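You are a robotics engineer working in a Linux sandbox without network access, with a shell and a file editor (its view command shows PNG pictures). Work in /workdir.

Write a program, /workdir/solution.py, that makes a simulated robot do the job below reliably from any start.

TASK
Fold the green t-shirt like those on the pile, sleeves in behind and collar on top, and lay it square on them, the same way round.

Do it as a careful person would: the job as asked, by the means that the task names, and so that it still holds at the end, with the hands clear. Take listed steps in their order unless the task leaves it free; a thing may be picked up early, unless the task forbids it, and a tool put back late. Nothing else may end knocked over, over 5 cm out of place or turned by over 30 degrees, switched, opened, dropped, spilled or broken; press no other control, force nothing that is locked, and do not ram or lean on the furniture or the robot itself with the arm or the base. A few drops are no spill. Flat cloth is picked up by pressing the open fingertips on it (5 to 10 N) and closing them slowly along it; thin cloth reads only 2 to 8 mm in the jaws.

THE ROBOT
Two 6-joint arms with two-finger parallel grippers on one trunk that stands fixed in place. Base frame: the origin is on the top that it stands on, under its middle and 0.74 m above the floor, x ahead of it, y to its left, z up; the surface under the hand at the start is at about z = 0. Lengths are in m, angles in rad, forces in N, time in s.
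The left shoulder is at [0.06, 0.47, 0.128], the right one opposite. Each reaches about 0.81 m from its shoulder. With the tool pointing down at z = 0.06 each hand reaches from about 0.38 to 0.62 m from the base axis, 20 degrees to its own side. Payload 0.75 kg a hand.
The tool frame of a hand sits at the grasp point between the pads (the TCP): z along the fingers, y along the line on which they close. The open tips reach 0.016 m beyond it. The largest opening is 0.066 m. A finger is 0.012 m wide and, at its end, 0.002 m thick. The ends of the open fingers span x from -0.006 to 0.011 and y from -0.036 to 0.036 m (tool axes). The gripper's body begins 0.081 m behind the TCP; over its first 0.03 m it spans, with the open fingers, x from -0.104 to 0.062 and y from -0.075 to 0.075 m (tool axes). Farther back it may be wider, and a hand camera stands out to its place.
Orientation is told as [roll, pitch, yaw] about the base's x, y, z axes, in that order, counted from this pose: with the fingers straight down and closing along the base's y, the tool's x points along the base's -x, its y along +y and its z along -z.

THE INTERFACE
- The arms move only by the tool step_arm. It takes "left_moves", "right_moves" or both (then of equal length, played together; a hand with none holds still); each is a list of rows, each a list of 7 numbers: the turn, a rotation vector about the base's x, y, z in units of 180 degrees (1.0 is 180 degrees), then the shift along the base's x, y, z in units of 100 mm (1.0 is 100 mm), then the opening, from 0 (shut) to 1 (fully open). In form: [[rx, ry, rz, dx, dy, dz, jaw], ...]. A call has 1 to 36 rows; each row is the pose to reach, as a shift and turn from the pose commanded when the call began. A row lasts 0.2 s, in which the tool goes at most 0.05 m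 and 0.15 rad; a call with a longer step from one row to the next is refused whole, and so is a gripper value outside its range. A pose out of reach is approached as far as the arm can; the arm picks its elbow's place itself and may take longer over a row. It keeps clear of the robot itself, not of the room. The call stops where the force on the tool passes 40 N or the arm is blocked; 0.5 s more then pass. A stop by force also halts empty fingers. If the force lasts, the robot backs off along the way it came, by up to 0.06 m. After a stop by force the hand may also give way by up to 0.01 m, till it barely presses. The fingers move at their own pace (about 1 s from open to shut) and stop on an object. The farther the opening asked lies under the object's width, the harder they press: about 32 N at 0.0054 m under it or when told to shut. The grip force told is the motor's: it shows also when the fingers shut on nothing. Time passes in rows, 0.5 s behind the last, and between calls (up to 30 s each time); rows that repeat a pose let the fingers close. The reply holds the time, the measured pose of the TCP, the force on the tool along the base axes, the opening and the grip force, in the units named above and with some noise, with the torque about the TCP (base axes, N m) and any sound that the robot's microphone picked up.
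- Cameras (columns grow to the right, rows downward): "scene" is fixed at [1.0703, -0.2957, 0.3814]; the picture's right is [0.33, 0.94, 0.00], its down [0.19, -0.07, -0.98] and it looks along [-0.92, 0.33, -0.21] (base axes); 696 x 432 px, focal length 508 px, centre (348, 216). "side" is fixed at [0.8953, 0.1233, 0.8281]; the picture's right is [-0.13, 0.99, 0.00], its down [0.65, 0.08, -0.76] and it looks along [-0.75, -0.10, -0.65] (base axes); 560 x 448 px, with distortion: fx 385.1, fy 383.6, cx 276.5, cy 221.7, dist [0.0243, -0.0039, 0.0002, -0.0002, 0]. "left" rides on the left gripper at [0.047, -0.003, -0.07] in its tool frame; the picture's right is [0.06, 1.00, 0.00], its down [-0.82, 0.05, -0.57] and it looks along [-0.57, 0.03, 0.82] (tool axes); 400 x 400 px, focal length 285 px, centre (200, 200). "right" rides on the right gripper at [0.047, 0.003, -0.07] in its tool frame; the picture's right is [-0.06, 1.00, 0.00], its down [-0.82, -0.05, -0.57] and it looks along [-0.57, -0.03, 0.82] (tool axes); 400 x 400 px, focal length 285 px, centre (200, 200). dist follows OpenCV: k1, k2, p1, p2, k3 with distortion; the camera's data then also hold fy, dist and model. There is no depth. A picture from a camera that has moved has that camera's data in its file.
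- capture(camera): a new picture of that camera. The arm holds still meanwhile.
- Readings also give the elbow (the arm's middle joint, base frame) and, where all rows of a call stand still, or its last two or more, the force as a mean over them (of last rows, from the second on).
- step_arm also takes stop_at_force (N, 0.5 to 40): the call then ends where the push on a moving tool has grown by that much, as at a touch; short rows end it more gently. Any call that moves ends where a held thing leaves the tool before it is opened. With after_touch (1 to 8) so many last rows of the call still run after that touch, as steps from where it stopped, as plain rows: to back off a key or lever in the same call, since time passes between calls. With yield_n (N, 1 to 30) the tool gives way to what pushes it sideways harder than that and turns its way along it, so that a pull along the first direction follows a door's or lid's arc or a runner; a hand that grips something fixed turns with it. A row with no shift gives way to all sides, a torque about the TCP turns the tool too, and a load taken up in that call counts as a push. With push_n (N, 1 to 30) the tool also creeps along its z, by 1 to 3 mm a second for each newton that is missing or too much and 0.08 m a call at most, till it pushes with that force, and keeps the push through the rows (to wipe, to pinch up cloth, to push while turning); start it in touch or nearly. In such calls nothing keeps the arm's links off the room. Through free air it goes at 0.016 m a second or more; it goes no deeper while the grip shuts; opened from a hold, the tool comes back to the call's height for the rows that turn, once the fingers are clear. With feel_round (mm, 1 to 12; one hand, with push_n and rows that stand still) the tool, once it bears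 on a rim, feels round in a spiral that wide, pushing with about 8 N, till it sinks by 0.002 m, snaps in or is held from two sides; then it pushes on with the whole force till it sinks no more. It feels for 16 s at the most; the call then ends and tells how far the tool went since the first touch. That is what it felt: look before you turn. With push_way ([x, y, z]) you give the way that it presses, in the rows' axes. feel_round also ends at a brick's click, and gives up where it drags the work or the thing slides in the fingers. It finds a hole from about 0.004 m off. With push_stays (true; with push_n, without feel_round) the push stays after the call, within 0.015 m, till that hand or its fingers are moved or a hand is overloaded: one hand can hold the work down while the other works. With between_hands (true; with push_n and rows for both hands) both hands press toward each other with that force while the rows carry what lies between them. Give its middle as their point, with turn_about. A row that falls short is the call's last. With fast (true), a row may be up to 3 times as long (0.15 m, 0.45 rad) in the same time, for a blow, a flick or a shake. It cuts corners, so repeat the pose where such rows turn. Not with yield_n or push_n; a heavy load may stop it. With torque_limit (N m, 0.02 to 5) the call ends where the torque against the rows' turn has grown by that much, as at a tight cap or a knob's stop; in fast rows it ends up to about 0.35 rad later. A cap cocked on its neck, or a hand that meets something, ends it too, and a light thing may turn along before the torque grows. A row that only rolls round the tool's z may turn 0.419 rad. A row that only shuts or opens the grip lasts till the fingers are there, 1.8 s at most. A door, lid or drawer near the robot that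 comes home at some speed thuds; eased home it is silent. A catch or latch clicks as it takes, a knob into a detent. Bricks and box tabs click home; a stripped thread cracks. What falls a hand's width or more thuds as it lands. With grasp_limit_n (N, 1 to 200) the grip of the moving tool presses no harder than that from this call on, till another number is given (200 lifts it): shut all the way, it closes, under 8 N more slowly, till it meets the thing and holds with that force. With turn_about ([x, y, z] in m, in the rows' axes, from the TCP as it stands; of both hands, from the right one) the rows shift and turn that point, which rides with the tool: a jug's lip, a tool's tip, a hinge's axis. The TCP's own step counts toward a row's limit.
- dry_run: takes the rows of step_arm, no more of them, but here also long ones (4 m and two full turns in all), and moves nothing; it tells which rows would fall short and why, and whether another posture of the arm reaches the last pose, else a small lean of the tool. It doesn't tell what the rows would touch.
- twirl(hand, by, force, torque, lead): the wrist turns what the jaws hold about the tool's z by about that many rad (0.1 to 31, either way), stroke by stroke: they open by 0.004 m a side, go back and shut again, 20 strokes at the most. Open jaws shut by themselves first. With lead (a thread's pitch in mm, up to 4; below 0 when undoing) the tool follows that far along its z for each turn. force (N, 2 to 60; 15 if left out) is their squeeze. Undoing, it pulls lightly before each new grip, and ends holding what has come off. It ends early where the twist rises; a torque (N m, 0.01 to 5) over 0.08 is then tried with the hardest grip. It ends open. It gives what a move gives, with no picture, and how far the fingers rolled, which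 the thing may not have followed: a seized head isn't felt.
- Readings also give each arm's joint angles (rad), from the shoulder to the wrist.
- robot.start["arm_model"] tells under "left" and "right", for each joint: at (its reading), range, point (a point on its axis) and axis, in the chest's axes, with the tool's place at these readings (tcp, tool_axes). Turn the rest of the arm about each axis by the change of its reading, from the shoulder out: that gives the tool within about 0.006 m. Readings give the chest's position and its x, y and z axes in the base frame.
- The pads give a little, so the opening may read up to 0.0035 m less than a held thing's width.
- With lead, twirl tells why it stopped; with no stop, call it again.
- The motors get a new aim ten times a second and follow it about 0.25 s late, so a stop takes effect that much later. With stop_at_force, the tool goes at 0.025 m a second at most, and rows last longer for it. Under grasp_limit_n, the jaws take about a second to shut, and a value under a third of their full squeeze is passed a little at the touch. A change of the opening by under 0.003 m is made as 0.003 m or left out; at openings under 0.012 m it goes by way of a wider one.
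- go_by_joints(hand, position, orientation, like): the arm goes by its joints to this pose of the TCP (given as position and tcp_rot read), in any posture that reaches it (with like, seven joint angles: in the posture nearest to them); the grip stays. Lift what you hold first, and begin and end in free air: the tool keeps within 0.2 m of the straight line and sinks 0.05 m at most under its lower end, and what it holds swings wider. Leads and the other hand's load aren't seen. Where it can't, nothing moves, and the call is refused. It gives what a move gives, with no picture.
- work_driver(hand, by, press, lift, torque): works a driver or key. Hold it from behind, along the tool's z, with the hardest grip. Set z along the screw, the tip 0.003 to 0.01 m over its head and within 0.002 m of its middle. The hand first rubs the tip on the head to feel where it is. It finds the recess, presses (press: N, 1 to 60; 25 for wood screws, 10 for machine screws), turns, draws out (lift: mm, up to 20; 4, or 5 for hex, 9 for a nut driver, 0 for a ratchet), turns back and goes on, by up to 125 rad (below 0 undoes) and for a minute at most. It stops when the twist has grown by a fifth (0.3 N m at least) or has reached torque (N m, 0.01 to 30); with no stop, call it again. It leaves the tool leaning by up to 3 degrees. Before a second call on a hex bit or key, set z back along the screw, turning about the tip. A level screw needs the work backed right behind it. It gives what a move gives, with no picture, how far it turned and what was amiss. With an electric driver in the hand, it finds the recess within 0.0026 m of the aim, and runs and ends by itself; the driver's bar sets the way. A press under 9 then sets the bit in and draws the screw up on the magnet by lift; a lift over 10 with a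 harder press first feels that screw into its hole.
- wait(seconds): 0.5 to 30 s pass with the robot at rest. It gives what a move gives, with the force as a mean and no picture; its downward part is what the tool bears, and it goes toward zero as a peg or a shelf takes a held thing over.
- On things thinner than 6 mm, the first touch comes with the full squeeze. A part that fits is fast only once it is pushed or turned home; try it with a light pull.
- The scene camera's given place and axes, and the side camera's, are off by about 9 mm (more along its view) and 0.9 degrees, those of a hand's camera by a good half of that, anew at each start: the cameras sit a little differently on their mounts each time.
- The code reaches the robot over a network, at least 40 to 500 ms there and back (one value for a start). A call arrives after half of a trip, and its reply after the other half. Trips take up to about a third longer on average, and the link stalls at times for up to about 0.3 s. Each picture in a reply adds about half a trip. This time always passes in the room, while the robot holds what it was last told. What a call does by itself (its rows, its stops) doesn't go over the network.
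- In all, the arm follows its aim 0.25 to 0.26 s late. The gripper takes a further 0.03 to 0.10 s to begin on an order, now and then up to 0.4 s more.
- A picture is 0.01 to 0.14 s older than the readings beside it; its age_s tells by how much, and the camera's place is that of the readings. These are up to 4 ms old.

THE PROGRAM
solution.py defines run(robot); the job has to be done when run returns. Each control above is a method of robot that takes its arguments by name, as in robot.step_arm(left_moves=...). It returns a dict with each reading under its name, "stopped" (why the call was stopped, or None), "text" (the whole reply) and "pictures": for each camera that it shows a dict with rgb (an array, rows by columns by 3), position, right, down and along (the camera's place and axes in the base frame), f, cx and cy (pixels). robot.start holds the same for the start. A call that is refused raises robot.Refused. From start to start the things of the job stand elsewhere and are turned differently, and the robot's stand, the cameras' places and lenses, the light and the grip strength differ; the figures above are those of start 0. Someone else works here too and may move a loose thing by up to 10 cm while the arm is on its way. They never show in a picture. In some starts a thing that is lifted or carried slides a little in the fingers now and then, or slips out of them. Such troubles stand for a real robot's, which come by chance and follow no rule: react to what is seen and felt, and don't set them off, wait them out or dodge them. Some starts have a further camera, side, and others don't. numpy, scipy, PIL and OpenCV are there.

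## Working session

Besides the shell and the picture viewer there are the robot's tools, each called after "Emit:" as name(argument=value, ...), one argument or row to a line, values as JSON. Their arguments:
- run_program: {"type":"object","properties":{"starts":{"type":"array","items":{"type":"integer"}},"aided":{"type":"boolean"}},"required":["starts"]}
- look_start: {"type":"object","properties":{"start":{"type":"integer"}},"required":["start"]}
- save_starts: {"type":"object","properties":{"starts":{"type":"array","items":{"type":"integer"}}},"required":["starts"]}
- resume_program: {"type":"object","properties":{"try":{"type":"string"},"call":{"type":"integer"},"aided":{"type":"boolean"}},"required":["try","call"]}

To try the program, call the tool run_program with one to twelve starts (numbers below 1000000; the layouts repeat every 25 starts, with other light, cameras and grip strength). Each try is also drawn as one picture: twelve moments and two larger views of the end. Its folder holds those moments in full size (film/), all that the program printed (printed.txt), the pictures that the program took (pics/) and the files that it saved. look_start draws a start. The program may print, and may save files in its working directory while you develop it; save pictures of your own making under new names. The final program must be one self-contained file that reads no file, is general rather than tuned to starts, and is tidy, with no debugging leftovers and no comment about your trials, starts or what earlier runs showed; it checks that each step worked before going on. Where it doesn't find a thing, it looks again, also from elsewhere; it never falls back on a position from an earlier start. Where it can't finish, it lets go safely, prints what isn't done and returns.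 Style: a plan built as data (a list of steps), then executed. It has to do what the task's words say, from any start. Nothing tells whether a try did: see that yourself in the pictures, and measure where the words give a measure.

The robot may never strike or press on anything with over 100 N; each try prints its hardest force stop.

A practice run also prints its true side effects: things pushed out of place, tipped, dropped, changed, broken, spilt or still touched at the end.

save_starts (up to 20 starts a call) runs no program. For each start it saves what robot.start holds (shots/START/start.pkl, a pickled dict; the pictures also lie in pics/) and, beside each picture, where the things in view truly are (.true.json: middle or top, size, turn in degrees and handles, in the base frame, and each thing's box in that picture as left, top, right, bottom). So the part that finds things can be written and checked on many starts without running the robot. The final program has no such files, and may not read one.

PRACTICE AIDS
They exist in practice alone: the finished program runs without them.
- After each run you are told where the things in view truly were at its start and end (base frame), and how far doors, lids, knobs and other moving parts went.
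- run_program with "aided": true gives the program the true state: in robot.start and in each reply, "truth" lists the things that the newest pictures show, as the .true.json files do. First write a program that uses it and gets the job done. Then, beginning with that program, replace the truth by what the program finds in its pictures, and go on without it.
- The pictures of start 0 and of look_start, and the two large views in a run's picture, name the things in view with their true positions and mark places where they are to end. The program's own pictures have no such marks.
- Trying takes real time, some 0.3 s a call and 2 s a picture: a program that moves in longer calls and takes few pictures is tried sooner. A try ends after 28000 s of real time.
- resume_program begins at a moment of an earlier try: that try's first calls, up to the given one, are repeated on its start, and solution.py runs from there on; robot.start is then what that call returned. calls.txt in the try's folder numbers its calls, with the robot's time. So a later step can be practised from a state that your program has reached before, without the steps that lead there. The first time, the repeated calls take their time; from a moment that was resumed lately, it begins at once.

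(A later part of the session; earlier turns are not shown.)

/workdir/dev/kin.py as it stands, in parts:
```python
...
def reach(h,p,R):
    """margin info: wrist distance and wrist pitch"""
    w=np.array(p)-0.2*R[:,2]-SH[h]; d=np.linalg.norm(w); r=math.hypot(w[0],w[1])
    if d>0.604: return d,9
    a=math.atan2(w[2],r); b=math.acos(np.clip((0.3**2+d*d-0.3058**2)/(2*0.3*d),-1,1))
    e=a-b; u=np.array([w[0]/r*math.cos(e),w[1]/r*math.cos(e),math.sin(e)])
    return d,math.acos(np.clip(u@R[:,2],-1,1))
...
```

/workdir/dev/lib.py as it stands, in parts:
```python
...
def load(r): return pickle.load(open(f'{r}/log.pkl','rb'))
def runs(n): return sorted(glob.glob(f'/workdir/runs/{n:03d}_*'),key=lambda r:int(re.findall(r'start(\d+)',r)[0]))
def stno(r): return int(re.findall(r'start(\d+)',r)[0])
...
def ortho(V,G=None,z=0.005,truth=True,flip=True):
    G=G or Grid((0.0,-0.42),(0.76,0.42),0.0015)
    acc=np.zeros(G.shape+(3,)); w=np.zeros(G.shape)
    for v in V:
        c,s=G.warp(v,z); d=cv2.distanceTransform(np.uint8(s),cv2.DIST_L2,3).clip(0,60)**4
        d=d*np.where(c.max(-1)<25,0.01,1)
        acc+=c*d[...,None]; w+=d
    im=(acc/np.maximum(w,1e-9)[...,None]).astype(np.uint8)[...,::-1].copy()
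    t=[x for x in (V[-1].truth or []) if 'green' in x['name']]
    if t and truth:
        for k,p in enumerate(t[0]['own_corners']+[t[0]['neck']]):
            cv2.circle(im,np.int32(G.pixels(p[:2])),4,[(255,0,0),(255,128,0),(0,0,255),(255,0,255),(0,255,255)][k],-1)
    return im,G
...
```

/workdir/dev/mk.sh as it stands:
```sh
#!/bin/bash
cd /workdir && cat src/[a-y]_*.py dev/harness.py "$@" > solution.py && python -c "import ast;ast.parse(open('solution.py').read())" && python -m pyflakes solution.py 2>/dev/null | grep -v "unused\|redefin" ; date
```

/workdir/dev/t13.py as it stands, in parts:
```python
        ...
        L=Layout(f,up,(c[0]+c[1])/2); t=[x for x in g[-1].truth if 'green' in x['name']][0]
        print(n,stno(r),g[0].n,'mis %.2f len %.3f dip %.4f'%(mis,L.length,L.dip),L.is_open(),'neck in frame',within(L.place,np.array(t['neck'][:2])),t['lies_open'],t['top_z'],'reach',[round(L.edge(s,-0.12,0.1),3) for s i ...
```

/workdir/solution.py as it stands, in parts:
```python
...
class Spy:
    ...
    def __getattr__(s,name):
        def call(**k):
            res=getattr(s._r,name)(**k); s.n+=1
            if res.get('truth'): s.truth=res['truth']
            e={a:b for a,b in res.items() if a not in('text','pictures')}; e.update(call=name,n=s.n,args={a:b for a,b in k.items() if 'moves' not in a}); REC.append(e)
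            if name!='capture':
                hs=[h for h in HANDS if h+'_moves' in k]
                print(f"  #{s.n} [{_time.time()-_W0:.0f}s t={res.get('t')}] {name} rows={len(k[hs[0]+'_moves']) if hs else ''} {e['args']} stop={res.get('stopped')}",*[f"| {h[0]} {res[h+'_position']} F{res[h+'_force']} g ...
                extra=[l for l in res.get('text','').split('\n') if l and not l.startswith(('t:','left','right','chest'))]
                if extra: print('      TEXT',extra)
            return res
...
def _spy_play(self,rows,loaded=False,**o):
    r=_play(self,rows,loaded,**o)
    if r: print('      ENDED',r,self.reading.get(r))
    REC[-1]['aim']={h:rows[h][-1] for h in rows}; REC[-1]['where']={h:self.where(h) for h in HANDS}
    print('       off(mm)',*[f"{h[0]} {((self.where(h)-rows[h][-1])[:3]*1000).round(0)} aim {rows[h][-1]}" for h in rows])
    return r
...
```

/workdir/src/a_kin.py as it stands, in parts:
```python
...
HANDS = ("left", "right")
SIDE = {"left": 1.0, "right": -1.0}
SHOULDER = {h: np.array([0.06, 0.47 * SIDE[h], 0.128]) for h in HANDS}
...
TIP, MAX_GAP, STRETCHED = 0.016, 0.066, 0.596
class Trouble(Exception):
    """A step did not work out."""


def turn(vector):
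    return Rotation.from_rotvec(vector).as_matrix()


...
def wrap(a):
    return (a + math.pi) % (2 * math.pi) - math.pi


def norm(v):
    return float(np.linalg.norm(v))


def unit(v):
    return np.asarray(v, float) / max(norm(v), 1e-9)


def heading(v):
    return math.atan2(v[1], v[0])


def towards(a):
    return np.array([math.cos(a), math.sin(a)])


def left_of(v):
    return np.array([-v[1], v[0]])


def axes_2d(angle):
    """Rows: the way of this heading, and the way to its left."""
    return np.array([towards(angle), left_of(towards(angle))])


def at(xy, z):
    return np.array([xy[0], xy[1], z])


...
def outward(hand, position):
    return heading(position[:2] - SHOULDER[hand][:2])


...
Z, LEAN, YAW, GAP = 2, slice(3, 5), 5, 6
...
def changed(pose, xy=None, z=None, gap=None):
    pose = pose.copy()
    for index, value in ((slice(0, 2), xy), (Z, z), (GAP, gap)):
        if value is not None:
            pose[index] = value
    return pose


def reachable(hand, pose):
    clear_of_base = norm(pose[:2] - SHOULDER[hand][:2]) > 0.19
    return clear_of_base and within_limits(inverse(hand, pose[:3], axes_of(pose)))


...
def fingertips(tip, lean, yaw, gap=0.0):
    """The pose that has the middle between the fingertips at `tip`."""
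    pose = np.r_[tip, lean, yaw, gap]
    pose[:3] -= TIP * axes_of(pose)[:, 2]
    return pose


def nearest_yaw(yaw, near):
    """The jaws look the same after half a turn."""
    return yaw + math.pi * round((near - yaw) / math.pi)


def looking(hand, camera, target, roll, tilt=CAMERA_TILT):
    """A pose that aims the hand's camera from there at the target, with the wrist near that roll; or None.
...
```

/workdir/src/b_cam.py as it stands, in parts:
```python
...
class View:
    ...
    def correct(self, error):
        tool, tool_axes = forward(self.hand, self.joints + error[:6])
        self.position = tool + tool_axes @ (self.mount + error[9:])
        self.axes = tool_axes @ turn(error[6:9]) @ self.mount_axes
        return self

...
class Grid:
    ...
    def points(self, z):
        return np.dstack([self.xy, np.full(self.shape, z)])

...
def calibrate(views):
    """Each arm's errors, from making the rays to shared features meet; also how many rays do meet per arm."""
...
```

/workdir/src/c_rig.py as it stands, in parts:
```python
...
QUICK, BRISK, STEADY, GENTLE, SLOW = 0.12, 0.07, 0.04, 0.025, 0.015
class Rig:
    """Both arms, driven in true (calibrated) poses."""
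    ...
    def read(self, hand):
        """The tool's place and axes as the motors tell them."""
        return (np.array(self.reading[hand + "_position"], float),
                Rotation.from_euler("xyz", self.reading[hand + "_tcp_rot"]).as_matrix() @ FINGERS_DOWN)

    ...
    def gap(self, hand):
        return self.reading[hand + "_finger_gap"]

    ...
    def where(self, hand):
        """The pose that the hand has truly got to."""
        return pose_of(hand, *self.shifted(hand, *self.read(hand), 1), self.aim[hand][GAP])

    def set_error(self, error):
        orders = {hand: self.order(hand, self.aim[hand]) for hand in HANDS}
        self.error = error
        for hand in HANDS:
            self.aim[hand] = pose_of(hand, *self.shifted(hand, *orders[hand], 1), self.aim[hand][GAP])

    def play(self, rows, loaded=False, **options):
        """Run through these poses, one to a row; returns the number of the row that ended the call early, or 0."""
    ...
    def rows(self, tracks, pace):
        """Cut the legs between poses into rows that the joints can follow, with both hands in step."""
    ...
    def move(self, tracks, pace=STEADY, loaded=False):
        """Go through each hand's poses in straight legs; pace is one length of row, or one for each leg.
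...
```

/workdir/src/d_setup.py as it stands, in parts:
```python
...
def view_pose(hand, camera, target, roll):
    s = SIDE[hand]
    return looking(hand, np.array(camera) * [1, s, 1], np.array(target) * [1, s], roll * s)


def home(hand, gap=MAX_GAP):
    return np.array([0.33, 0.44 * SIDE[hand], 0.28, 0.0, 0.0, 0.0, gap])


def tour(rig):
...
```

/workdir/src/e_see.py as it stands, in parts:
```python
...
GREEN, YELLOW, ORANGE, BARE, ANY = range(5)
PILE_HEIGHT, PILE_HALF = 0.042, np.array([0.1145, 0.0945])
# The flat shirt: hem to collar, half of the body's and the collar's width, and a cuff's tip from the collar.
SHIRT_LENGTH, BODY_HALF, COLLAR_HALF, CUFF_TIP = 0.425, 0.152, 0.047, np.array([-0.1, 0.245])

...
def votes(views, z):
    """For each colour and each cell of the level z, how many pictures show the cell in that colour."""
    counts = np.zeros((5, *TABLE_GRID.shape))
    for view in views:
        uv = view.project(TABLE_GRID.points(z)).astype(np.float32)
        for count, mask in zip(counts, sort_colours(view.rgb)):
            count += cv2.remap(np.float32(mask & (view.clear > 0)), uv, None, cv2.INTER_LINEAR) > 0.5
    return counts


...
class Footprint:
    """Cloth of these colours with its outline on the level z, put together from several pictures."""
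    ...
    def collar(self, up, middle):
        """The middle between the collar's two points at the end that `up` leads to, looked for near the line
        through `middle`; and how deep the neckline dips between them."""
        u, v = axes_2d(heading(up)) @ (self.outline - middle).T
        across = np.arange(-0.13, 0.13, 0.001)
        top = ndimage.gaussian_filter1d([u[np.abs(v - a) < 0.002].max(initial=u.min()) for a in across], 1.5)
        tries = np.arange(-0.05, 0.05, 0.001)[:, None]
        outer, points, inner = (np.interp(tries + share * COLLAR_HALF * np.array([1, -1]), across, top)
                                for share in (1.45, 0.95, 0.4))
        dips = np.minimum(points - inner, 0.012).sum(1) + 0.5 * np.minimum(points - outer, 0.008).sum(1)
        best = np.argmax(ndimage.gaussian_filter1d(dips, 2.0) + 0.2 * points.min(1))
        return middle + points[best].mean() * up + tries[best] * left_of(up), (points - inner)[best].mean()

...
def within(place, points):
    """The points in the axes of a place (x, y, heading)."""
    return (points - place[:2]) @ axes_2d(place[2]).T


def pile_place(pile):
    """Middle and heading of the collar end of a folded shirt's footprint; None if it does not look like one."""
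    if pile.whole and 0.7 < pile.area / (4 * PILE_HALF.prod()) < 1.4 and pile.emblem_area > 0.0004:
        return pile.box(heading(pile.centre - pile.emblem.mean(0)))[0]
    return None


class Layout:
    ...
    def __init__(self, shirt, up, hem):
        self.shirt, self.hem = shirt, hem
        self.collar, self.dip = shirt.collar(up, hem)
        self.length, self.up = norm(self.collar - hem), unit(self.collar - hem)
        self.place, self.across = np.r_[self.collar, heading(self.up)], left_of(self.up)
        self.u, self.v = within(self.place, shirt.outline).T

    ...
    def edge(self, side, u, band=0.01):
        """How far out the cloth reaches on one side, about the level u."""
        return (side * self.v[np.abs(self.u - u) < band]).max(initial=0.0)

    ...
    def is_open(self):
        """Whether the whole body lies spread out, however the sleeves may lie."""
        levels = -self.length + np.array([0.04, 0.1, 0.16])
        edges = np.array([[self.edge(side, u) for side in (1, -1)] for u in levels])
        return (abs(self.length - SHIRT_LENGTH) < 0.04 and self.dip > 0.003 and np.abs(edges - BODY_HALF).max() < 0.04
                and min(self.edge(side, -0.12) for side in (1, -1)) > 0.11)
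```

```bash
cd /workdir
python - <<'E'
p='src/e_see.py'; s=open(p).read()
s=s.replace('''looked for near the line
        through `middle`; and how deep the neckline dips between them."""''','''looked for near the line
        through `middle`."""''')
s=s.replace('''        return middle + points[best].mean() * up + tries[best] * left_of(up), (points - inner)[best].mean()''','''        return middle + points[best].mean() * up + tries[best] * left_of(up)''')
s=s.replace('''        self.shirt, self.hem = shirt, hem
        self.collar, self.dip = shirt.collar(up, hem)''','''        self.shirt, self.hem, self.collar = shirt, hem, shirt.collar(up, hem)''')
s=s.replace('''        return (abs(self.length - SHIRT_LENGTH) < 0.04 and self.dip > 0.003 and np.abs(edges - BODY_HALF).max() < 0.04
                and min(self.edge(side, -0.12) for side in (1, -1)) > 0.11)''','''        return (abs(self.length - SHIRT_LENGTH) < 0.06 and np.abs(edges - BODY_HALF).max() < 0.04
                and min(self.edge(side, -0.12) for side in (1, -1)) > 0.11)''')
s=s.replace("CUFF_TIP = 0.425,","CUFF_TIP = 0.42,")
open(p,'w').write(s)
E
cat > src/f_hands.py <<'E'


# ------------------------------------------------------ looking and pinching

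SURVEY_VIEW = ((0.34, 0.18, 0.57), (0.35, 0.07), 2.9)
SEARCH_SPOTS = [(x, y * side) for x, y in ((0.35, 0.35), (0.55, 0.2), (0.2, 0.2), (0.5, 0.5)) for side in (1, -1)]


def other(hand):
    return HANDS[1 - HANDS.index(hand)]


def nearer_hand(xy):
    return "left" if xy[1] > 0 else "right"


def rise(rig, hands, z=0.13):
    """Take the hands that are near the table straight up, without haste."""
    low = [hand for hand in hands if rig.aim[hand][Z] < z - 0.02]
    if low:
        rig.move({hand: [changed(rig.aim[hand], z=z)] for hand in low})


def park(rig, *hands):
    away = [hand for hand in hands if norm(rig.aim[hand][:3] - home(hand)[:3]) > 0.05]
    if away:
        rise(rig, away)
        rig.move({h: [changed(rig.aim[h], z=max(rig.aim[h][Z], 0.25)), home(h)] for h in away}, QUICK)


def survey(rig):
    """A picture from each hand of the table between the arms."""
    rise(rig, HANDS)
    rig.move({hand: [view_pose(hand, *SURVEY_VIEW)] * 2 for hand in HANDS}, QUICK)
    return [rig.look(hand) for hand in HANDS]


def overlook(rig, hand, xy, height=0.47):
    """A picture of this place from above, or from as nearly above it as the hand can get."""
    back = unit(SHOULDER[hand][:2] - xy)
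    poses = (looking(hand, at(xy + pull * back, height), xy, 2.8 * SIDE[hand], 0.8) for pull in np.arange(0, 0.6, 0.04))
    pose = next((pose for pose in poses if pose is not None), None)
    if pose is not None:
        if SIDE[hand] * (pose[1] - rig.aim[other(hand)][1]) < 0.3:
            park(rig, other(hand))
        rise(rig, [hand], 0.19)
        rig.move({hand: [pose] * 2}, QUICK)
    return rig.look(hand)


def see_shirt(rig, z=0.006):
    """The green shirt's footprint; looks from other places too until all of it has been seen."""
    shirt = Footprint(survey(rig), z)
    for spot in SEARCH_SPOTS:
        if shirt.whole:
            break
        spot = (shirt.centre + spot) / 2 if shirt.found else np.array(spot)
        shirt = Footprint(shirt.views + [overlook(rig, nearer_hand(spot), spot)], z)
    if not shirt.found:
        raise Trouble("cannot see the green shirt")
    return shirt


def pinch_pose(hand, xy, closing, gap, z=0.0, to_turn=0.0):
    """Fingertips on the level z about xy, closing as nearly that way as they can, with room in the wrist to turn
    by so much afterwards; and a cost for the compromise."""
    out = outward(hand, xy)
    wanted = nearest_yaw(heading(closing) + math.pi / 2, out - to_turn / 2)
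    options = [(math.inf, None)]
    for swing in (0.0, 0.2, -0.2, 0.4, -0.4, 0.6, -0.6, 0.9, -0.9, 1.2, -1.2):
        along = towards(nearest_yaw(wanted + swing, out))
        for lean in np.arange(0.0, 0.8, 0.05):
            pose = fingertips(at(xy, z), lean * along, wanted + swing, gap)
            if reachable(hand, pose) and reachable(hand, changed(pose, z=z + 0.05)):
                options.append((abs(swing) + 0.7 * lean, pose))
                break
    return min(options, key=lambda option: option[0])


def pinch(rig, poses):
    """Press the open fingertips on the cloth and close them slowly along it."""
    if any(pose is None for pose in poses.values()):
        raise Trouble("the cloth is out of reach")
    park(rig, *(hand for hand in HANDS if hand not in poses and rig.aim[hand][GAP] > 0))
    rise(rig, poses)
    rig.move({h: [changed(p, z=p[Z] + 0.14), changed(p, z=p[Z] + 0.035)] for h, p in poses.items()}, (QUICK, STEADY))
    rig.move({h: [changed(p, z=p[Z] + 0.004)] for h, p in poses.items()}, SLOW, loaded=True)
    rig.play({h: [rig.aim[h]] * 4 + [changed(rig.aim[h], gap=0.0)] for h in poses}, push_n=7)
    for _ in range(2):
        if any(rig.gap(hand) > 0.02 for hand in poses):
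            rig.play({h: [changed(rig.aim[h], gap=0.0)] for h in poses}, loaded=True)
    for hand in poses:
        rig.aim[hand][GAP] = 0.0
    if any(rig.gap(hand) < 0.001 for hand in poses):
        raise Miss("the fingers shut on nothing")


def let_go(rig, ways, gap=0.03):
    """Open these hands, and draw each one its way out of the cloth."""
    rig.play({hand: [changed(rig.aim[hand], gap=gap)] for hand in ways}, loaded=True)
    rig.move({h: [changed(rig.aim[h], rig.aim[h][:2] + way, rig.aim[h][Z] + 0.015, gap)] for h, way in ways.items()},
             GENTLE, loaded=True)


def release(rig):
    """Set down whatever the hands still hold, and lift them clear."""
    shut = [hand for hand in HANDS if rig.aim[hand][GAP] < 0.015]
    try:
        high = [hand for hand in shut if rig.gap(hand) > 0.001 and rig.aim[hand][Z] > 0.16]
        if high:
            rig.move({hand: [changed(rig.aim[hand], z=0.14)] for hand in high})
    finally:
        if shut:
            let_go(rig, {hand: np.zeros(2) for hand in shut}, 0.04)
        rise(rig, HANDS)


def upright(position, yaw):
    """A pose with shut fingers that point down."""
    return np.r_[position, 0.0, 0.0, yaw, 0.0]


class Bar:
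    """Both hands holding the cloth, moved like the ends of a level bar that comes to point along `line`
    (from the right hand to the left one); each wrist turns with the bar, and by its twist on top of that."""

    def __init__(self, rig, line, twists=(0.0, 0.0)):
        self.rig, self.line, self.twists = rig, line, dict(zip(HANDS, twists))
        self.yaws = {hand: rig.aim[hand][YAW] for hand in HANDS}
        span = rig.where("left")[:2] - rig.where("right")[:2]
        self.middle = rig.where("right")[:2] + span / 2
        self.width, self.spin = norm(span), wrap(heading(line) - heading(span))

    def pose(self, hand, middle, z, share=1.0):
        way = towards(heading(self.line) - (1 - share) * self.spin)
        return upright(at(middle + SIDE[hand] * self.width / 2 * way, z),
                       self.yaws[hand] + share * (self.spin + self.twists[hand]))

    def go(self, stops, pace, loaded=True):
        self.rig.move({hand: [self.pose(hand, *stop) for stop in stops] for hand in HANDS}, pace, loaded)

    def hoist(self, middle, z):
        self.go([(self.middle, 0.08, 0.0), ((self.middle + middle) / 2, 0.08 + 0.6 * (z - 0.08), 0.5), (middle, z)],
                (STEADY, BRISK, BRISK), loaded=False)

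    def tension(self):
        forces = np.subtract(self.rig.reading["right_force"], self.rig.reading["left_force"])
        return forces[:2] @ self.line / 2

    def taut_width(self):
        return norm(self.rig.where("left")[:3] - self.rig.where("right")[:3])
E
python - <<'E'
p='/workdir/src/a_kin.py'; s=open(p).read()
s=s.replace('''    """A step did not work out."""
''','''    """A step did not work out."""


class Miss(Trouble):
    """A pinch caught nothing; the cloth still lies as it did."""
''')
open(p,'w').write(s)
E
cat > src/g_pile.py <<'E'


# ---------------------------------------------------------- sliding the pile
# Only one arm reaches the pile where it stands, and it takes two to lay a folded shirt on it. So the pile is
# pushed between the arms and back again. Its place is a vector: x, y and the heading of its collar end.

PUSH_LEANS = (0.15, 0.05, 0.3, -0.05, 0.45, 0.6, 0.75)
PUSH_HEIGHT, PUSH_RISE = 0.009, 0.012
SLANT, SIDE_SLIP, SPIN_ARM, RUN_UP = 0.36, 0.2, 0.115, 0.035
POLE = np.zeros(2)
FIXTURES = np.array([centre + radius * towards(a) for a in np.arange(0, 6.28, 0.2) for centre, radius in
                     ((POLE, 0.06), (SHOULDER["left"][:2], 0.115), (SHOULDER["right"][:2], 0.115))])


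def see_pile(rig, near, stacked):
    """The pile's place, from a look at where it is expected and, if need be, at the rest of the table."""
    look = dict(z=PILE_HEIGHT + 0.014, colours=(GREEN, ORANGE)) if stacked else dict(
        z=PILE_HEIGHT - 0.004, colours=(ORANGE,))
    for spot in [near[:2], *np.array(SEARCH_SPOTS)]:
        for height in (0.47, 0.53):
            pile = Footprint([overlook(rig, nearer_hand(spot), spot, height)], **look)
            if pile_place(pile) is not None:
                return pile
            if not pile.found:
                break
            spot = pile.centre
    raise Trouble("cannot see the pile")


def push_for(start, goal):
    """How two fingertips slide the pile along the arc from start to goal: the face's inward heading and the spot
    on it, in the pile's axes, the push's slant and what it costs; None if the pile would not follow."""
    spin, dx, dy = wrap(goal[2] - start[2]), goal[0] - start[0], goal[1] - start[1]
    length, way = math.hypot(dx, dy), math.atan2(dy, dx) - start[2] - spin / 2
    face = round(way / (math.pi / 2)) % 4
    slant = wrap(way - face * math.pi / 2)
    depth, half = PILE_HALF[face % 2], PILE_HALF[1 - face % 2]
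    offset = -(SPIN_ARM ** 2 * spin / max(length, 1e-6) + depth * math.sin(slant)) / math.cos(slant)
    if abs(slant) > SLANT or abs(spin) > length / 0.3 or abs(offset) > (0.012 if face == 2 else half - 0.055):
        return None
    inward = face * math.pi / 2
    cost = 0.25 + length * (1 + 1.5 * abs(slant)) + 0.3 * abs(spin)
    return inward, np.array([-depth, offset]) @ axes_2d(inward), slant, cost


def arc_places(start, goal, count):
    spin = wrap(goal[2] - start[2])
    chords = [share * np.sinc(share * spin / (2 * math.pi)) / np.sinc(spin / (2 * math.pi))
              * (goal[:2] - start[:2]) @ axes_2d((share - 1) * spin / 2) for share in np.linspace(0, 1, count)]
    return [np.r_[start[:2] + chord, start[2] + share * spin] for chord, share in zip(chords, np.linspace(0, 1, count))]


def clearance(place, obstacles):
    return (np.abs(within(place, obstacles)) - PILE_HALF).max(1).min()


def push_track(start, goal, obstacles):
    """The hand, the poses (with a run-up) and the last direction of that push; None if it is blocked or out of reach."""
    inward, spot, slant, _ = push_for(start, goal)
    places = arc_places(start, goal, 3 + int(norm(goal[:2] - start[:2]) / 0.05))
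    if min(clearance(place, obstacles) for place in places) < min(0.01, clearance(start, obstacles) - 0.002):
        return None
    places.insert(0, start)
    ways = [towards(place[2] + inward) for place in places]
    tips = [place[:2] + spot @ axes_2d(place[2]) + SIDE_SLIP * slant * norm(place[:2] - start[:2]) * left_of(way)
            for place, way in zip(places, ways)]
    tips[0] = tips[0] - RUN_UP * ways[0]
    if np.linalg.norm(obstacles - tips[0], axis=1).min() < 0.05 or min(norm(tip - POLE) for tip in tips) < 0.16:
        return None
    for lean, hand in itertools.product(PUSH_LEANS, sorted(HANDS, key=lambda h: norm(tips[0] - SHOULDER[h][:2]))):
        yaw = nearest_yaw(heading(ways[0]), outward(hand, (tips[0] + tips[-1]) / 2))
        if lean > 0.35 and towards(yaw) @ ways[0] < 0 or max(norm(tip - SHOULDER[hand][:2]) for tip in tips) > 0.73:
            continue
        height, ahead = PUSH_HEIGHT + PUSH_RISE * max(0.0, lean), min(0.002, 0.04 * lean - 0.008)
        poses = [fingertips(at(tip + ahead * way, height), lean * way, yaw + wrap(heading(way) - heading(ways[0])),
                            MAX_GAP) for tip, way in zip(tips, ways)]
        if all(reachable(hand, pose) for pose in [changed(poses[0], z=0.07)] + poses):
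            return hand, poses, ways[-1]
    return None


def first_push(start, goal, slack, obstacles):
    """Where the first push leads on the cheapest route found, of up to three pushes, to within `slack` of the goal."""
    chance = np.random.default_rng(0)
    goal = np.r_[goal[:2], start[2] + wrap(goal[2] - start[2])]
    for room, share in ((np.array([0.07, 0.05, 0.05]), 0.6), (np.array([0.1, 0.14, 0.2]), 0.9)):
        low, high = np.minimum(start, goal) - room, np.maximum(start, goal) + room
        routes = []
        for stops, tries in ((0, 300), (1, 8000), (2, 40000)):
            for vias, miss in zip(chance.uniform(low, high, (tries, stops, 3)), chance.uniform(-1, 1, (tries, 3))):
                places = [start, *vias, goal + share * miss * slack]
                pushes = list(itertools.takewhile(bool, map(push_for, places, places[1:])))
                if len(pushes) > stops:
                    routes.append((sum(push[-1] for push in pushes) + 0.2 * norm(miss), places))
        for _, places in sorted(routes, key=lambda route: route[0])[:2500]:
            if all(push_track(a, b, obstacles) for a, b in zip(places, places[1:])):
                return places[1]
    raise Trouble("found no way to slide the pile")


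def shove(rig, hand, poses, way):
    """One push; where the fingers are held up on the way, it just ends there."""
    park(rig, other(hand))
    rise(rig, [hand], 0.19)
    rig.move({hand: [changed(poses[0], z=0.21), changed(poses[0], z=0.055)]}, (QUICK, STEADY))
    rig.move({hand: poses[:1]}, SLOW)
    rig.play(rig.rows({hand: poses[1:]}, 0.02), loaded=True)
    clear = changed(rig.aim[hand], rig.aim[hand][:2] - RUN_UP * way, rig.aim[hand][Z] + 0.01)
    rig.move({hand: [clear, changed(clear, z=0.19)]})


def slide_pile(job, goal, slack, obstacles=FIXTURES):
    """Push the pile until it is seen within `slack` of the goal."""
    for _ in range(9):
        if np.all(np.abs(np.r_[job.pile[:2] - goal[:2], wrap(job.pile[2] - goal[2])]) < slack):
            return
        stop = first_push(job.pile, goal, slack, obstacles)
        job.pile_moved = True
        shove(job.rig, *push_track(job.pile, stop, obstacles))
        job.pile = pile_place(see_pile(job.rig, stop, job.stacked))
    raise Trouble("the pile does not go where it is pushed")


def send_pile_home(job, obstacles=FIXTURES):
    """Slide the pile to where it stood, erring away from the arm's base."""
    goal = job.pile_home.copy()
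    while clearance(goal, FIXTURES) < 0.016:
        goal[:2] += 0.002 * unit(goal[:2] - SHOULDER[nearer_hand(goal)][:2])
    slide_pile(job, goal, np.array([0.018, 0.018, 0.2]), obstacles)
    job.pile_moved = False
E
cat > dev/harness.py <<'E'

import time as _time, pickle as _pickle, builtins as _b, os as _os
np.set_printoptions(precision=3,suppress=True,linewidth=220)
_LOG=open('log.txt','w'); _W0=_time.time(); REC=[]
ST=int(re.findall(r'start(\d+)',_os.getcwd())[0]) if '_start' in _os.getcwd() else 0
def print(*a):
    _LOG.write(' '.join(str(x) for x in a)+'\n'); _LOG.flush()
class Spy:
    def __init__(s,robot):
        global SPY
        SPY=s; s._r=robot; s.start=robot.start; s.Refused=robot.Refused; s.n=0; s.rig=None; s.truth=robot.start.get('truth')
    def __getattr__(s,name):
        def call(**k):
            res=getattr(s._r,name)(**k); s.n+=1
            if res.get('truth'): s.truth=res['truth']
            e={a:b for a,b in res.items() if a not in('text','pictures')}; e.update(call=name,n=s.n,args={a:b for a,b in k.items() if 'moves' not in a}); REC.append(e)
            if name!='capture':
                hs=[h for h in HANDS if h+'_moves' in k]
                print(f"  #{s.n} [{_time.time()-_W0:.0f}s t={res.get('t')}] rows={len(k[hs[0]+'_moves']) if hs else ''} {e['args']}",*[f"| {h[0]} {res[h+'_position']} F{res[h+'_force']} gap {res[h+'_finger_gap']}" for h in hs])
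                extra=[l[:150] for l in res.get('text','').split('\n') if l and not l.startswith(('t:','left_','right_','chest','stops so far'))]
                if extra: print('      TEXT',extra)
            return res
        return call
    def shirt(s):
        t=[x for x in (s.truth or []) if 'green' in x['name']]
        return t[0] if t else None
def tru():
    t=SPY.shirt()
    if t: print('   TRUTH',t['own_corners'],t['neck'],t['lies_open'],t['top_z'])
def slabs(): print('   SLABS',[(x['centre'],x.get('yaw')) for x in SPY.truth or [] if 'folded' in x['name']])
VIEWS=[]; TAG=['']
_look=Rig.look
def _spy_look(self,hand):
    v=_look(self,hand); VIEWS.append(dict(n=self.robot.n,hand=hand,joints=v.joints,rgb=v.rgb,focal=v.focal,centre=v.centre,mount=v.mount,mount_axes=v.mount_axes,error=self.error[hand].copy(),truth=self.robot.truth,tag=TAG[0])); return v
Rig.look=_spy_look
_play=Rig.play
def _spy_play(self,rows,loaded=False,**o):
    r=_play(self,rows,loaded,**o)
    if r: print('      ENDED',r)
    REC[-1]['aim']={h:rows[h][-1] for h in rows}; REC[-1]['where']={h:self.where(h) for h in HANDS}
    print('       off(mm)',*[f"{h[0]} {((self.where(h)-rows[h][-1])[:3]*1000).round(0)} aim {rows[h][-1]}" for h in rows])
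    return r
Rig.play=_spy_play
def dump(**k): _pickle.dump(dict(rec=REC,views=VIEWS,**k),open('log.pkl','wb'))
def traced(name,after=None,tag=True):
    f=globals()[name]
    def g(*a,**k):
        print('>>',name,*[x for x in a if isinstance(x,(np.ndarray,float,int,str,tuple)) and np.size(x)<8])
        if tag: TAG[0]=name
        try: r=f(*a,**k)
        except Trouble as e:
            print('!!',name,repr(e)); raise
        if after: after(r,*a)
        return r
    globals()[name]=g
E
cat > dev/e7.py <<'E'
class J: pass
def _sh(r,rig,hand,poses,way): print('PUSH',hand,'lean %.2f'%(poses[0][LEAN]@way),'z %.3f'%poses[0][Z],poses[0][:2],poses[-1][:2],rig.reading[hand+'_force'])
traced('shove',_sh)
def _sp(r,rig,near,st): p=pile_place(r); print('SEEN',p,'miss',np.r_[p[:2]-near[:2],wrap(p[2]-near[2])]); slabs()
traced('see_pile',_sp)
def run(robot):
    global PUSH_HEIGHT,PUSH_RISE
    spy=Spy(robot); rig=Rig(spy); err=None
    v=ST//25%3
    PUSH_HEIGHT,PUSH_RISE=((0.009,0.012),(0.009,0.006),(0.011,0.016))[v]
    try:
        views=tour(rig)
        err,n=calibrate(views); rig.set_error(err)
        for w in views: w.correct(err[w.hand])
        job=J(); job.rig=rig; job.stacked=False
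        job.pile=job.pile_home=pile_place(Footprint(views,0.038,(ORANGE,))); f=Footprint(views,0.02); s=np.sign(job.pile[1]); print('variant',v,'home',job.pile)
        obs=np.vstack([FIXTURES,f.outline[::8]])
        goal=np.array([0.49,0.02*s,math.pi]) if math.cos(job.pile[2])<0 else np.array([0.225,0,0.0])
        while clearance(goal,f.outline)<0.03: goal[1]+=0.01*s
        for k in range(2):
            try:
                slide_pile(job,goal,np.array([0.015,0.02,0.1]),obs); print('ARRIVED out')
                send_pile_home(job,obs); print('ARRIVED home')
            except Trouble as e: print('TROUBLE',e)
    finally: dump(error=err)
E
cat > dev/t11.py <<'E'
exec(open('/workdir/dev/lib.py').read())
import time
def ring(x0,x1,y0,y1): return np.array([(x,y) for x in np.linspace(x0,x1,12) for y in np.linspace(y0,y1,12)])
F2=np.vstack([FIXTURES,ring(0.135,0.35,-0.08,0.12)]); F1=np.vstack([FIXTURES,ring(0.375,0.6,-0.1,0.1)])
for name,home_,goal,obs in (('A1',(0.307,0.483,3.16),(0.49,0.02,3.14),F2),('A2',(0.407,0.483,3.16),(0.49,0.02,3.14),F2),('C',(0.559,0.407,2.37),(0.49,0.02,3.14),F2),('B1',(0.293,-0.383,0.02),(0.235,0.02,0),F1),('B2',(0.343,-0.433,0.02),(0.235,-0.02,0),F1),('D',(0.549,-0.417,0.8),(0.235,-0.02,0),F1)):
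  g2=np.array(home_)
  while clearance(g2,FIXTURES)<0.016: g2[:2]+=0.002*unit(g2[:2]-SHOULDER[nearer_hand(g2)][:2])
  for a,b,slack,o in ((home_,goal,np.array([0.015,0.02,0.1]),obs),(goal,g2,np.array([0.018,0.018,0.2]),FIXTURES)):
    p=np.array(a); b=np.array(b); print(name,a,'->',b)
    for k in range(5):
        if (np.abs(np.r_[p[:2]-b[:2],wrap(p[2]-b[2])])<slack).all(): break
        t0=time.time()
        try: q=first_push(p,b,slack,o)
        except Trouble as e: print('   FAIL',time.time()-t0); break
        hand,poses,way=push_track(p,q,o)
        pf=push_for(p,q); print('   ',hand,q,'face',round(pf[0],2),pf[1],'slant %.2f'%pf[2],'lean',round(poses[0][LEAN]@towards(p[2]+pf[0]),2),round(time.time()-t0,1)); p=q
E
python dev/t11.py
```

```text
A1 (0.307, 0.483, 3.16) -> [0.49 0.02 3.14]
    left [0.309 0.285 3.166] face 1.57 [-0.001 -0.095] slant -0.01 lean 0.15 0.7
    left [0.465 0.285 3.174] face 3.14 [ 0.115 -0.003] slant -0.03 lean 0.15 0.4
    left [0.491 0.023 3.153] face 1.57 [ 0.006 -0.095] slant 0.08 lean 0.15 0.6
A1 (0.49, 0.02, 3.14) -> [0.307 0.483 3.16 ]
    right [0.427 0.196 3.195] face 4.71 [-0.035  0.095] slant 0.32 lean 0.75 1.1
    left [0.308 0.481 3.19 ] face 4.71 [-0.034  0.095] slant 0.35 lean -0.05 0.5
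A2 (0.407, 0.483, 3.16) -> [0.49 0.02 3.14]
    left [0.491 0.483 3.125] face 3.14 [ 0.115 -0.005] slant 0.00 lean 0.15 0.7
    left [0.487 0.022 3.143] face 1.57 [ 0.    -0.095] slant -0.00 lean 0.15 0.7
A2 (0.49, 0.02, 3.14) -> [0.407 0.483 3.16 ]
    right [0.441 0.174 3.153] face 4.71 [-0.031  0.095] slant 0.30 lean 0.6 0.9
    left [0.408 0.485 3.187] face 4.71 [-0.009  0.095] slant 0.08 lean -0.05 0.6
C (0.559, 0.407, 2.37) -> [0.49 0.02 3.14]
    left [0.501 0.163 3.102] face 1.57 [ 0.056 -0.095] slant 0.17 lean 0.05 0.5
    left [0.491 0.023 3.153] face 1.57 [-0.001 -0.095] slant -0.06 lean 0.15 0.5
C (0.49, 0.02, 3.14) -> [0.559 0.407 2.37 ]
    right [0.483 0.188 3.115] face 4.71 [-0.003  0.095] slant 0.06 lean 0.75 0.8
    left [0.56  0.405 2.4  ] face 4.71 [0.037 0.095] slant 0.04 lean 0.05 0.4
B1 (0.293, -0.383, 0.02) -> [0.235 0.02  0.   ]
    right [0.229 0.01  0.028] face 1.57 [ 0.013 -0.095] slant 0.14 lean 0.15 0.7
B1 (0.235, 0.02, 0) -> [ 0.304 -0.379  0.02 ]
    left [ 0.28  -0.119  0.065] face 4.71 [-0.033  0.095] slant 0.28 lean 0.15 1.0
    right [ 0.305 -0.376  0.047] face 4.71 [-0.003  0.095] slant 0.04 lean 0.15 0.6
B2 (0.343, -0.433, 0.02) -> [ 0.235 -0.02   0.   ]
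    right [ 0.252 -0.203  0.052] face 1.57 [ 0.035 -0.095] slant 0.34 lean 0.15 0.7
    right [ 0.236 -0.023  0.015] face 1.57 [ 0.003 -0.095] slant 0.06 lean 0.15 0.5
B2 (0.235, -0.02, 0) -> [ 0.343 -0.433  0.02 ]
    left [ 0.3   -0.269  0.054] face 4.71 [-0.025  0.095] slant 0.23 lean 0.6 1.0
    right [ 0.34  -0.431  0.035] face 4.71 [-0.017  0.095] slant 0.20 lean 0.15 0.5
D (0.549, -0.417, 0.8) -> [ 0.235 -0.02   0.   ]
    right [ 0.519 -0.377  0.812] face 1.57 [-0.013 -0.095] slant -0.17 lean -0.05 1.0
    right [ 0.301 -0.272  0.733] face 1.57 [ 0.03  -0.095] slant 0.35 lean -0.05 0.5
    right [ 0.233 -0.022  0.005] face 1.57 [-0.047 -0.095] slant -0.10 lean 0.15 0.4
D (0.235, -0.02, 0) -> [ 0.549 -0.417  0.8  ]
    left [ 0.333 -0.22   0.669] face 4.71 [-0.051  0.095] slant 0.12 lean 0.45 0.9
    right [ 0.546 -0.415  0.807] face 4.71 [-0.015  0.095] slant 0.09 lean 0.15 0.4
```

```bash
cd /workdir; dev/mk.sh dev/e7.py
```

```text
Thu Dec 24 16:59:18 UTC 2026
```

Emit:
run_program(
  starts=[0,25,50,4,29,54,6,31,56,2,57,38],
  aided=true,
)

```text
start 0: the program ran to its end; ended at 80 s after 50 calls; force stops 0; side effects: shirt pile was pushed out of place; picture: runs/017_start0/film.png
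truly, at the start (base frame, m): green t-shirt middle [0.274, -0.116, 0.029], its own corners (two of the hem, then the upper outer ends) [[0.322, -0.105, 0.001], [0.274, -0.103, 0.001], [0.22, -0.038, 0.002], [0.294, -0.217, 0.005]], the middle of its top edge [0.223, -0.139, 0.002], 22% lying open; folded t-shirt middle [0.307, 0.483, 0.031], turned 91.0 degrees; folded t-shirt middle [0.309, 0.48, 0.01], turned 89.0 degrees
truly, at the end (base frame, m): green t-shirt middle [0.274, -0.116, 0.029], its own corners (two of the hem, then the upper outer ends) [[0.322, -0.105, 0.001], [0.274, -0.103, 0.001], [0.22, -0.038, 0.002], [0.294, -0.217, 0.005]], the middle of its top edge [0.223, -0.139, 0.002], 22% lying open; folded t-shirt middle [0.395, 0.061, 0.031], turned 54.0 degrees; folded t-shirt middle [0.397, 0.07, 0.01], turned 55.0 degrees

start 25: the program ran to its end; ended at 109 s after 64 calls; force stops 0; side effects: shirt pile was pushed out of place; picture: runs/017_start25/film.png
truly, at the start (base frame, m): green t-shirt middle [0.274, -0.116, 0.029], its own corners (two of the hem, then the upper outer ends) [[0.322, -0.105, 0.001], [0.274, -0.103, 0.001], [0.22, -0.038, 0.002], [0.294, -0.217, 0.005]], the middle of its top edge [0.223, -0.139, 0.002], 22% lying open; folded t-shirt middle [0.307, 0.483, 0.031], turned 91.0 degrees; folded t-shirt middle [0.309, 0.48, 0.01], turned 89.0 degrees
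truly, at the end (base frame, m): green t-shirt middle [0.274, -0.116, 0.029], its own corners (two of the hem, then the upper outer ends) [[0.322, -0.105, 0.001], [0.274, -0.103, 0.001], [0.22, -0.038, 0.002], [0.294, -0.217, 0.005]], the middle of its top edge [0.223, -0.139, 0.002], 22% lying open; folded t-shirt middle [0.489, 0.069, 0.031], turned 91.0 degrees; folded t-shirt middle [0.476, 0.074, 0.01], turned 91.0 degrees

start 50: the program ran to its end; ended at 249 s after 122 calls; force stops 0; side effects: shirt pile was pushed out of place; picture: runs/017_start50/film.png
truly, at the start (base frame, m): green t-shirt middle [0.274, -0.116, 0.029], its own corners (two of the hem, then the upper outer ends) [[0.322, -0.105, 0.001], [0.274, -0.103, 0.001], [0.22, -0.038, 0.002], [0.294, -0.217, 0.005]], the middle of its top edge [0.223, -0.139, 0.002], 22% lying open; folded t-shirt middle [0.307, 0.483, 0.031], turned 91.0 degrees; folded t-shirt middle [0.309, 0.48, 0.01], turned 89.0 degrees
truly, at the end (base frame, m): green t-shirt middle [0.274, -0.116, 0.029], its own corners (two of the hem, then the upper outer ends) [[0.322, -0.105, 0.001], [0.274, -0.103, 0.001], [0.22, -0.038, 0.002], [0.294, -0.217, 0.005]], the middle of its top edge [0.223, -0.139, 0.002], 22% lying open; folded t-shirt middle [0.324, 0.094, 0.031], turned 53.0 degrees; folded t-shirt middle [0.326, 0.103, 0.01], turned 56.0 degrees

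start 4: the program ran to its end; ended at 212 s after 104 calls; force stops 0; side effects: none; picture: runs/017_start4/film.png
truly, at the start (base frame, m): green t-shirt middle [0.434, -0.159, 0.029], its own corners (two of the hem, then the upper outer ends) [[0.481, -0.144, 0.001], [0.433, -0.147, 0.001], [0.374, -0.087, 0.002], [0.464, -0.258, 0.005]], the middle of its top edge [0.385, -0.187, 0.002], 22% lying open
truly, at the end (base frame, m): green t-shirt middle [0.435, -0.159, 0.027], its own corners (two of the hem, then the upper outer ends) [[0.481, -0.144, 0.001], [0.433, -0.147, 0.001], [0.374, -0.087, 0.002], [0.464, -0.258, 0.005]], the middle of its top edge [0.386, -0.187, 0.002], 22% lying open; folded t-shirt middle [0.417, 0.479, 0.031], turned 87.0 degrees; folded t-shirt middle [0.418, 0.478, 0.01], turned 88.0 degrees

start 29: the program ran to its end; ended at 174 s after 100 calls; force stops 0; side effects: none; picture: runs/017_start29/film.png
truly, at the start (base frame, m): green t-shirt middle [0.434, -0.159, 0.029], its own corners (two of the hem, then the upper outer ends) [[0.481, -0.144, 0.001], [0.433, -0.147, 0.001], [0.374, -0.087, 0.002], [0.464, -0.258, 0.005]], the middle of its top edge [0.385, -0.187, 0.002], 22% lying open
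truly, at the end (base frame, m): green t-shirt middle [0.435, -0.159, 0.027], its own corners (two of the hem, then the upper outer ends) [[0.481, -0.144, 0.001], [0.433, -0.147, 0.001], [0.374, -0.087, 0.002], [0.463, -0.258, 0.004]], the middle of its top edge [0.386, -0.187, 0.002], 22% lying open; folded t-shirt middle [0.423, 0.48, 0.031], turned 88.0 degrees; folded t-shirt middle [0.423, 0.477, 0.01], turned 89.0 degrees

start 54: the program ran to its end; ended at 225 s after 110 calls; force stops 0; side effects: none; picture: runs/017_start54/film.png
truly, at the start (base frame, m): green t-shirt middle [0.434, -0.159, 0.029], its own corners (two of the hem, then the upper outer ends) [[0.481, -0.144, 0.001], [0.433, -0.147, 0.001], [0.374, -0.087, 0.002], [0.464, -0.258, 0.005]], the middle of its top edge [0.385, -0.187, 0.002], 22% lying open
truly, at the end (base frame, m): green t-shirt middle [0.435, -0.159, 0.027], its own corners (two of the hem, then the upper outer ends) [[0.481, -0.144, 0.001], [0.433, -0.147, 0.001], [0.374, -0.087, 0.002], [0.464, -0.258, 0.004]], the middle of its top edge [0.386, -0.187, 0.002], 22% lying open; folded t-shirt middle [0.406, 0.49, 0.031], turned 83.0 degrees; folded t-shirt middle [0.407, 0.489, 0.01], turned 84.0 degrees

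start 6: the program ran to its end; ended at 294 s after 156 calls; force stops 3, the hardest at 40 N; side effects: none; picture: runs/017_start6/film.png
truly, at the start (base frame, m): green t-shirt middle [0.179, -0.01, 0.029], its own corners (two of the hem, then the upper outer ends) [[0.219, -0.04, 0.001], [0.188, -0.002, 0.001], [0.202, 0.081, 0.002], [0.116, -0.092, 0.005]], the middle of its top edge [0.127, 0.013, 0.002], 22% lying open
truly, at the end (base frame, m): green t-shirt middle [0.179, -0.01, 0.029], its own corners (two of the hem, then the upper outer ends) [[0.219, -0.04, 0.001], [0.188, -0.002, 0.001], [0.202, 0.081, 0.002], [0.116, -0.092, 0.005]], the middle of its top edge [0.127, 0.013, 0.002], 22% lying open; folded t-shirt middle [0.565, 0.399, 0.031], turned 44.0 degrees; folded t-shirt middle [0.558, 0.405, 0.01], turned 45.0 degrees

start 31: the program ran to its end; ended at 357 s after 194 calls; force stops 3, the hardest at 40 N; side effects: none; picture: runs/017_start31/film.png
truly, at the start (base frame, m): green t-shirt middle [0.179, -0.01, 0.029], its own corners (two of the hem, then the upper outer ends) [[0.219, -0.04, 0.001], [0.188, -0.002, 0.001], [0.202, 0.081, 0.002], [0.116, -0.092, 0.005]], the middle of its top edge [0.127, 0.013, 0.002], 22% lying open; folded t-shirt middle [0.559, 0.407, 0.031], turned 46.0 degrees; folded t-shirt middle [0.557, 0.404, 0.01], turned 44.0 degrees
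truly, at the end (base frame, m): green t-shirt middle [0.179, -0.01, 0.029], its own corners (two of the hem, then the upper outer ends) [[0.219, -0.04, 0.001], [0.188, -0.002, 0.001], [0.202, 0.081, 0.002], [0.116, -0.092, 0.005]], the middle of its top edge [0.127, 0.013, 0.002], 22% lying open; folded t-shirt middle [0.567, 0.4, 0.031], turned 46.0 degrees; folded t-shirt middle [0.552, 0.41, 0.01], turned 47.0 degrees

start 56: the program ran to its end; ended at 215 s after 116 calls; force stops 0; side effects: none; picture: runs/017_start56/film.png
truly, at the start (base frame, m): green t-shirt middle [0.179, -0.01, 0.029], its own corners (two of the hem, then the upper outer ends) [[0.219, -0.04, 0.001], [0.188, -0.002, 0.001], [0.202, 0.081, 0.002], [0.116, -0.092, 0.005]], the middle of its top edge [0.127, 0.013, 0.002], 22% lying open; folded t-shirt middle [0.559, 0.407, 0.031], turned 46.0 degrees; folded t-shirt middle [0.558, 0.404, 0.01], turned 44.0 degrees
truly, at the end (base frame, m): green t-shirt middle [0.179, -0.01, 0.029], its own corners (two of the hem, then the upper outer ends) [[0.219, -0.04, 0.001], [0.188, -0.002, 0.001], [0.202, 0.081, 0.002], [0.116, -0.092, 0.005]], the middle of its top edge [0.127, 0.013, 0.002], 22% lying open; folded t-shirt middle [0.568, 0.394, 0.031], turned 41.0 degrees; folded t-shirt middle [0.565, 0.4, 0.01], turned 42.0 degrees

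start 2: the program ran to its end; ended at 259 s after 138 calls; force stops 0; side effects: none; picture: runs/017_start2/film.png
truly, at the start (base frame, m): green t-shirt middle [0.357, 0.249, 0.029], its own corners (two of the hem, then the upper outer ends) [[0.307, 0.249, 0.001], [0.354, 0.237, 0.001], [0.391, 0.161, 0.002], [0.36, 0.352, 0.005]], the middle of its top edge [0.412, 0.26, 0.002], 21% lying open; folded t-shirt middle [0.293, -0.383, 0.031], turned -89.0 degrees; folded t-shirt middle [0.291, -0.38, 0.01], turned -91.0 degrees
truly, at the end (base frame, m): green t-shirt middle [0.357, 0.249, 0.029], its own corners (two of the hem, then the upper outer ends) [[0.307, 0.249, 0.001], [0.354, 0.237, 0.001], [0.391, 0.161, 0.002], [0.36, 0.352, 0.005]], the middle of its top edge [0.412, 0.26, 0.002], 21% lying open; folded t-shirt middle [0.301, -0.377, 0.031], turned -90.0 degrees; folded t-shirt middle [0.311, -0.378, 0.01], turned -90.0 degrees

start 57: the program ran to its end; ended at 262 s after 140 calls; force stops 0; side effects: none; picture: runs/017_start57/film.png
truly, at the start (base frame, m): green t-shirt middle [0.401, 0.183, 0.029], its own corners (two of the hem, then the upper outer ends) [[0.352, 0.193, 0.001], [0.395, 0.171, 0.001], [0.416, 0.089, 0.002], [0.426, 0.283, 0.005]], the middle of its top edge [0.457, 0.182, 0.002], 22% lying open; folded t-shirt middle [0.343, -0.433, 0.031], turned -89.0 degrees; folded t-shirt middle [0.341, -0.43, 0.01], turned -91.0 degrees
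truly, at the end (base frame, m): green t-shirt middle [0.401, 0.183, 0.029], its own corners (two of the hem, then the upper outer ends) [[0.352, 0.193, 0.001], [0.395, 0.171, 0.001], [0.416, 0.089, 0.002], [0.426, 0.283, 0.005]], the middle of its top edge [0.457, 0.182, 0.002], 22% lying open; folded t-shirt middle [0.329, -0.431, 0.031], turned -92.0 degrees; folded t-shirt middle [0.331, -0.433, 0.01], turned -91.0 degrees

start 38: the program ran to its end; ended at 249 s after 116 calls; force stops 0; side effects: none; picture: runs/017_start38/film.png
truly, at the start (base frame, m): green t-shirt middle [0.167, 0.055, 0.029], its own corners (two of the hem, then the upper outer ends) [[0.134, 0.018, 0.001], [0.174, 0.044, 0.001], [0.256, 0.022, 0.002], [0.092, 0.126, 0.005]], the middle of its top edge [0.195, 0.103, 0.002], 22% lying open; folded t-shirt middle [0.549, -0.417, 0.031], turned -44.0 degrees; folded t-shirt middle [0.545, -0.416, 0.01], turned -46.0 degrees
truly, at the end (base frame, m): green t-shirt middle [0.167, 0.055, 0.029], its own corners (two of the hem, then the upper outer ends) [[0.134, 0.018, 0.001], [0.174, 0.044, 0.001], [0.256, 0.022, 0.002], [0.092, 0.126, 0.005]], the middle of its top edge [0.195, 0.103, 0.002], 22% lying open; folded t-shirt middle [0.546, -0.412, 0.031], turned -44.0 degrees; folded t-shirt middle [0.547, -0.41, 0.01], turned -45.0 degrees
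```

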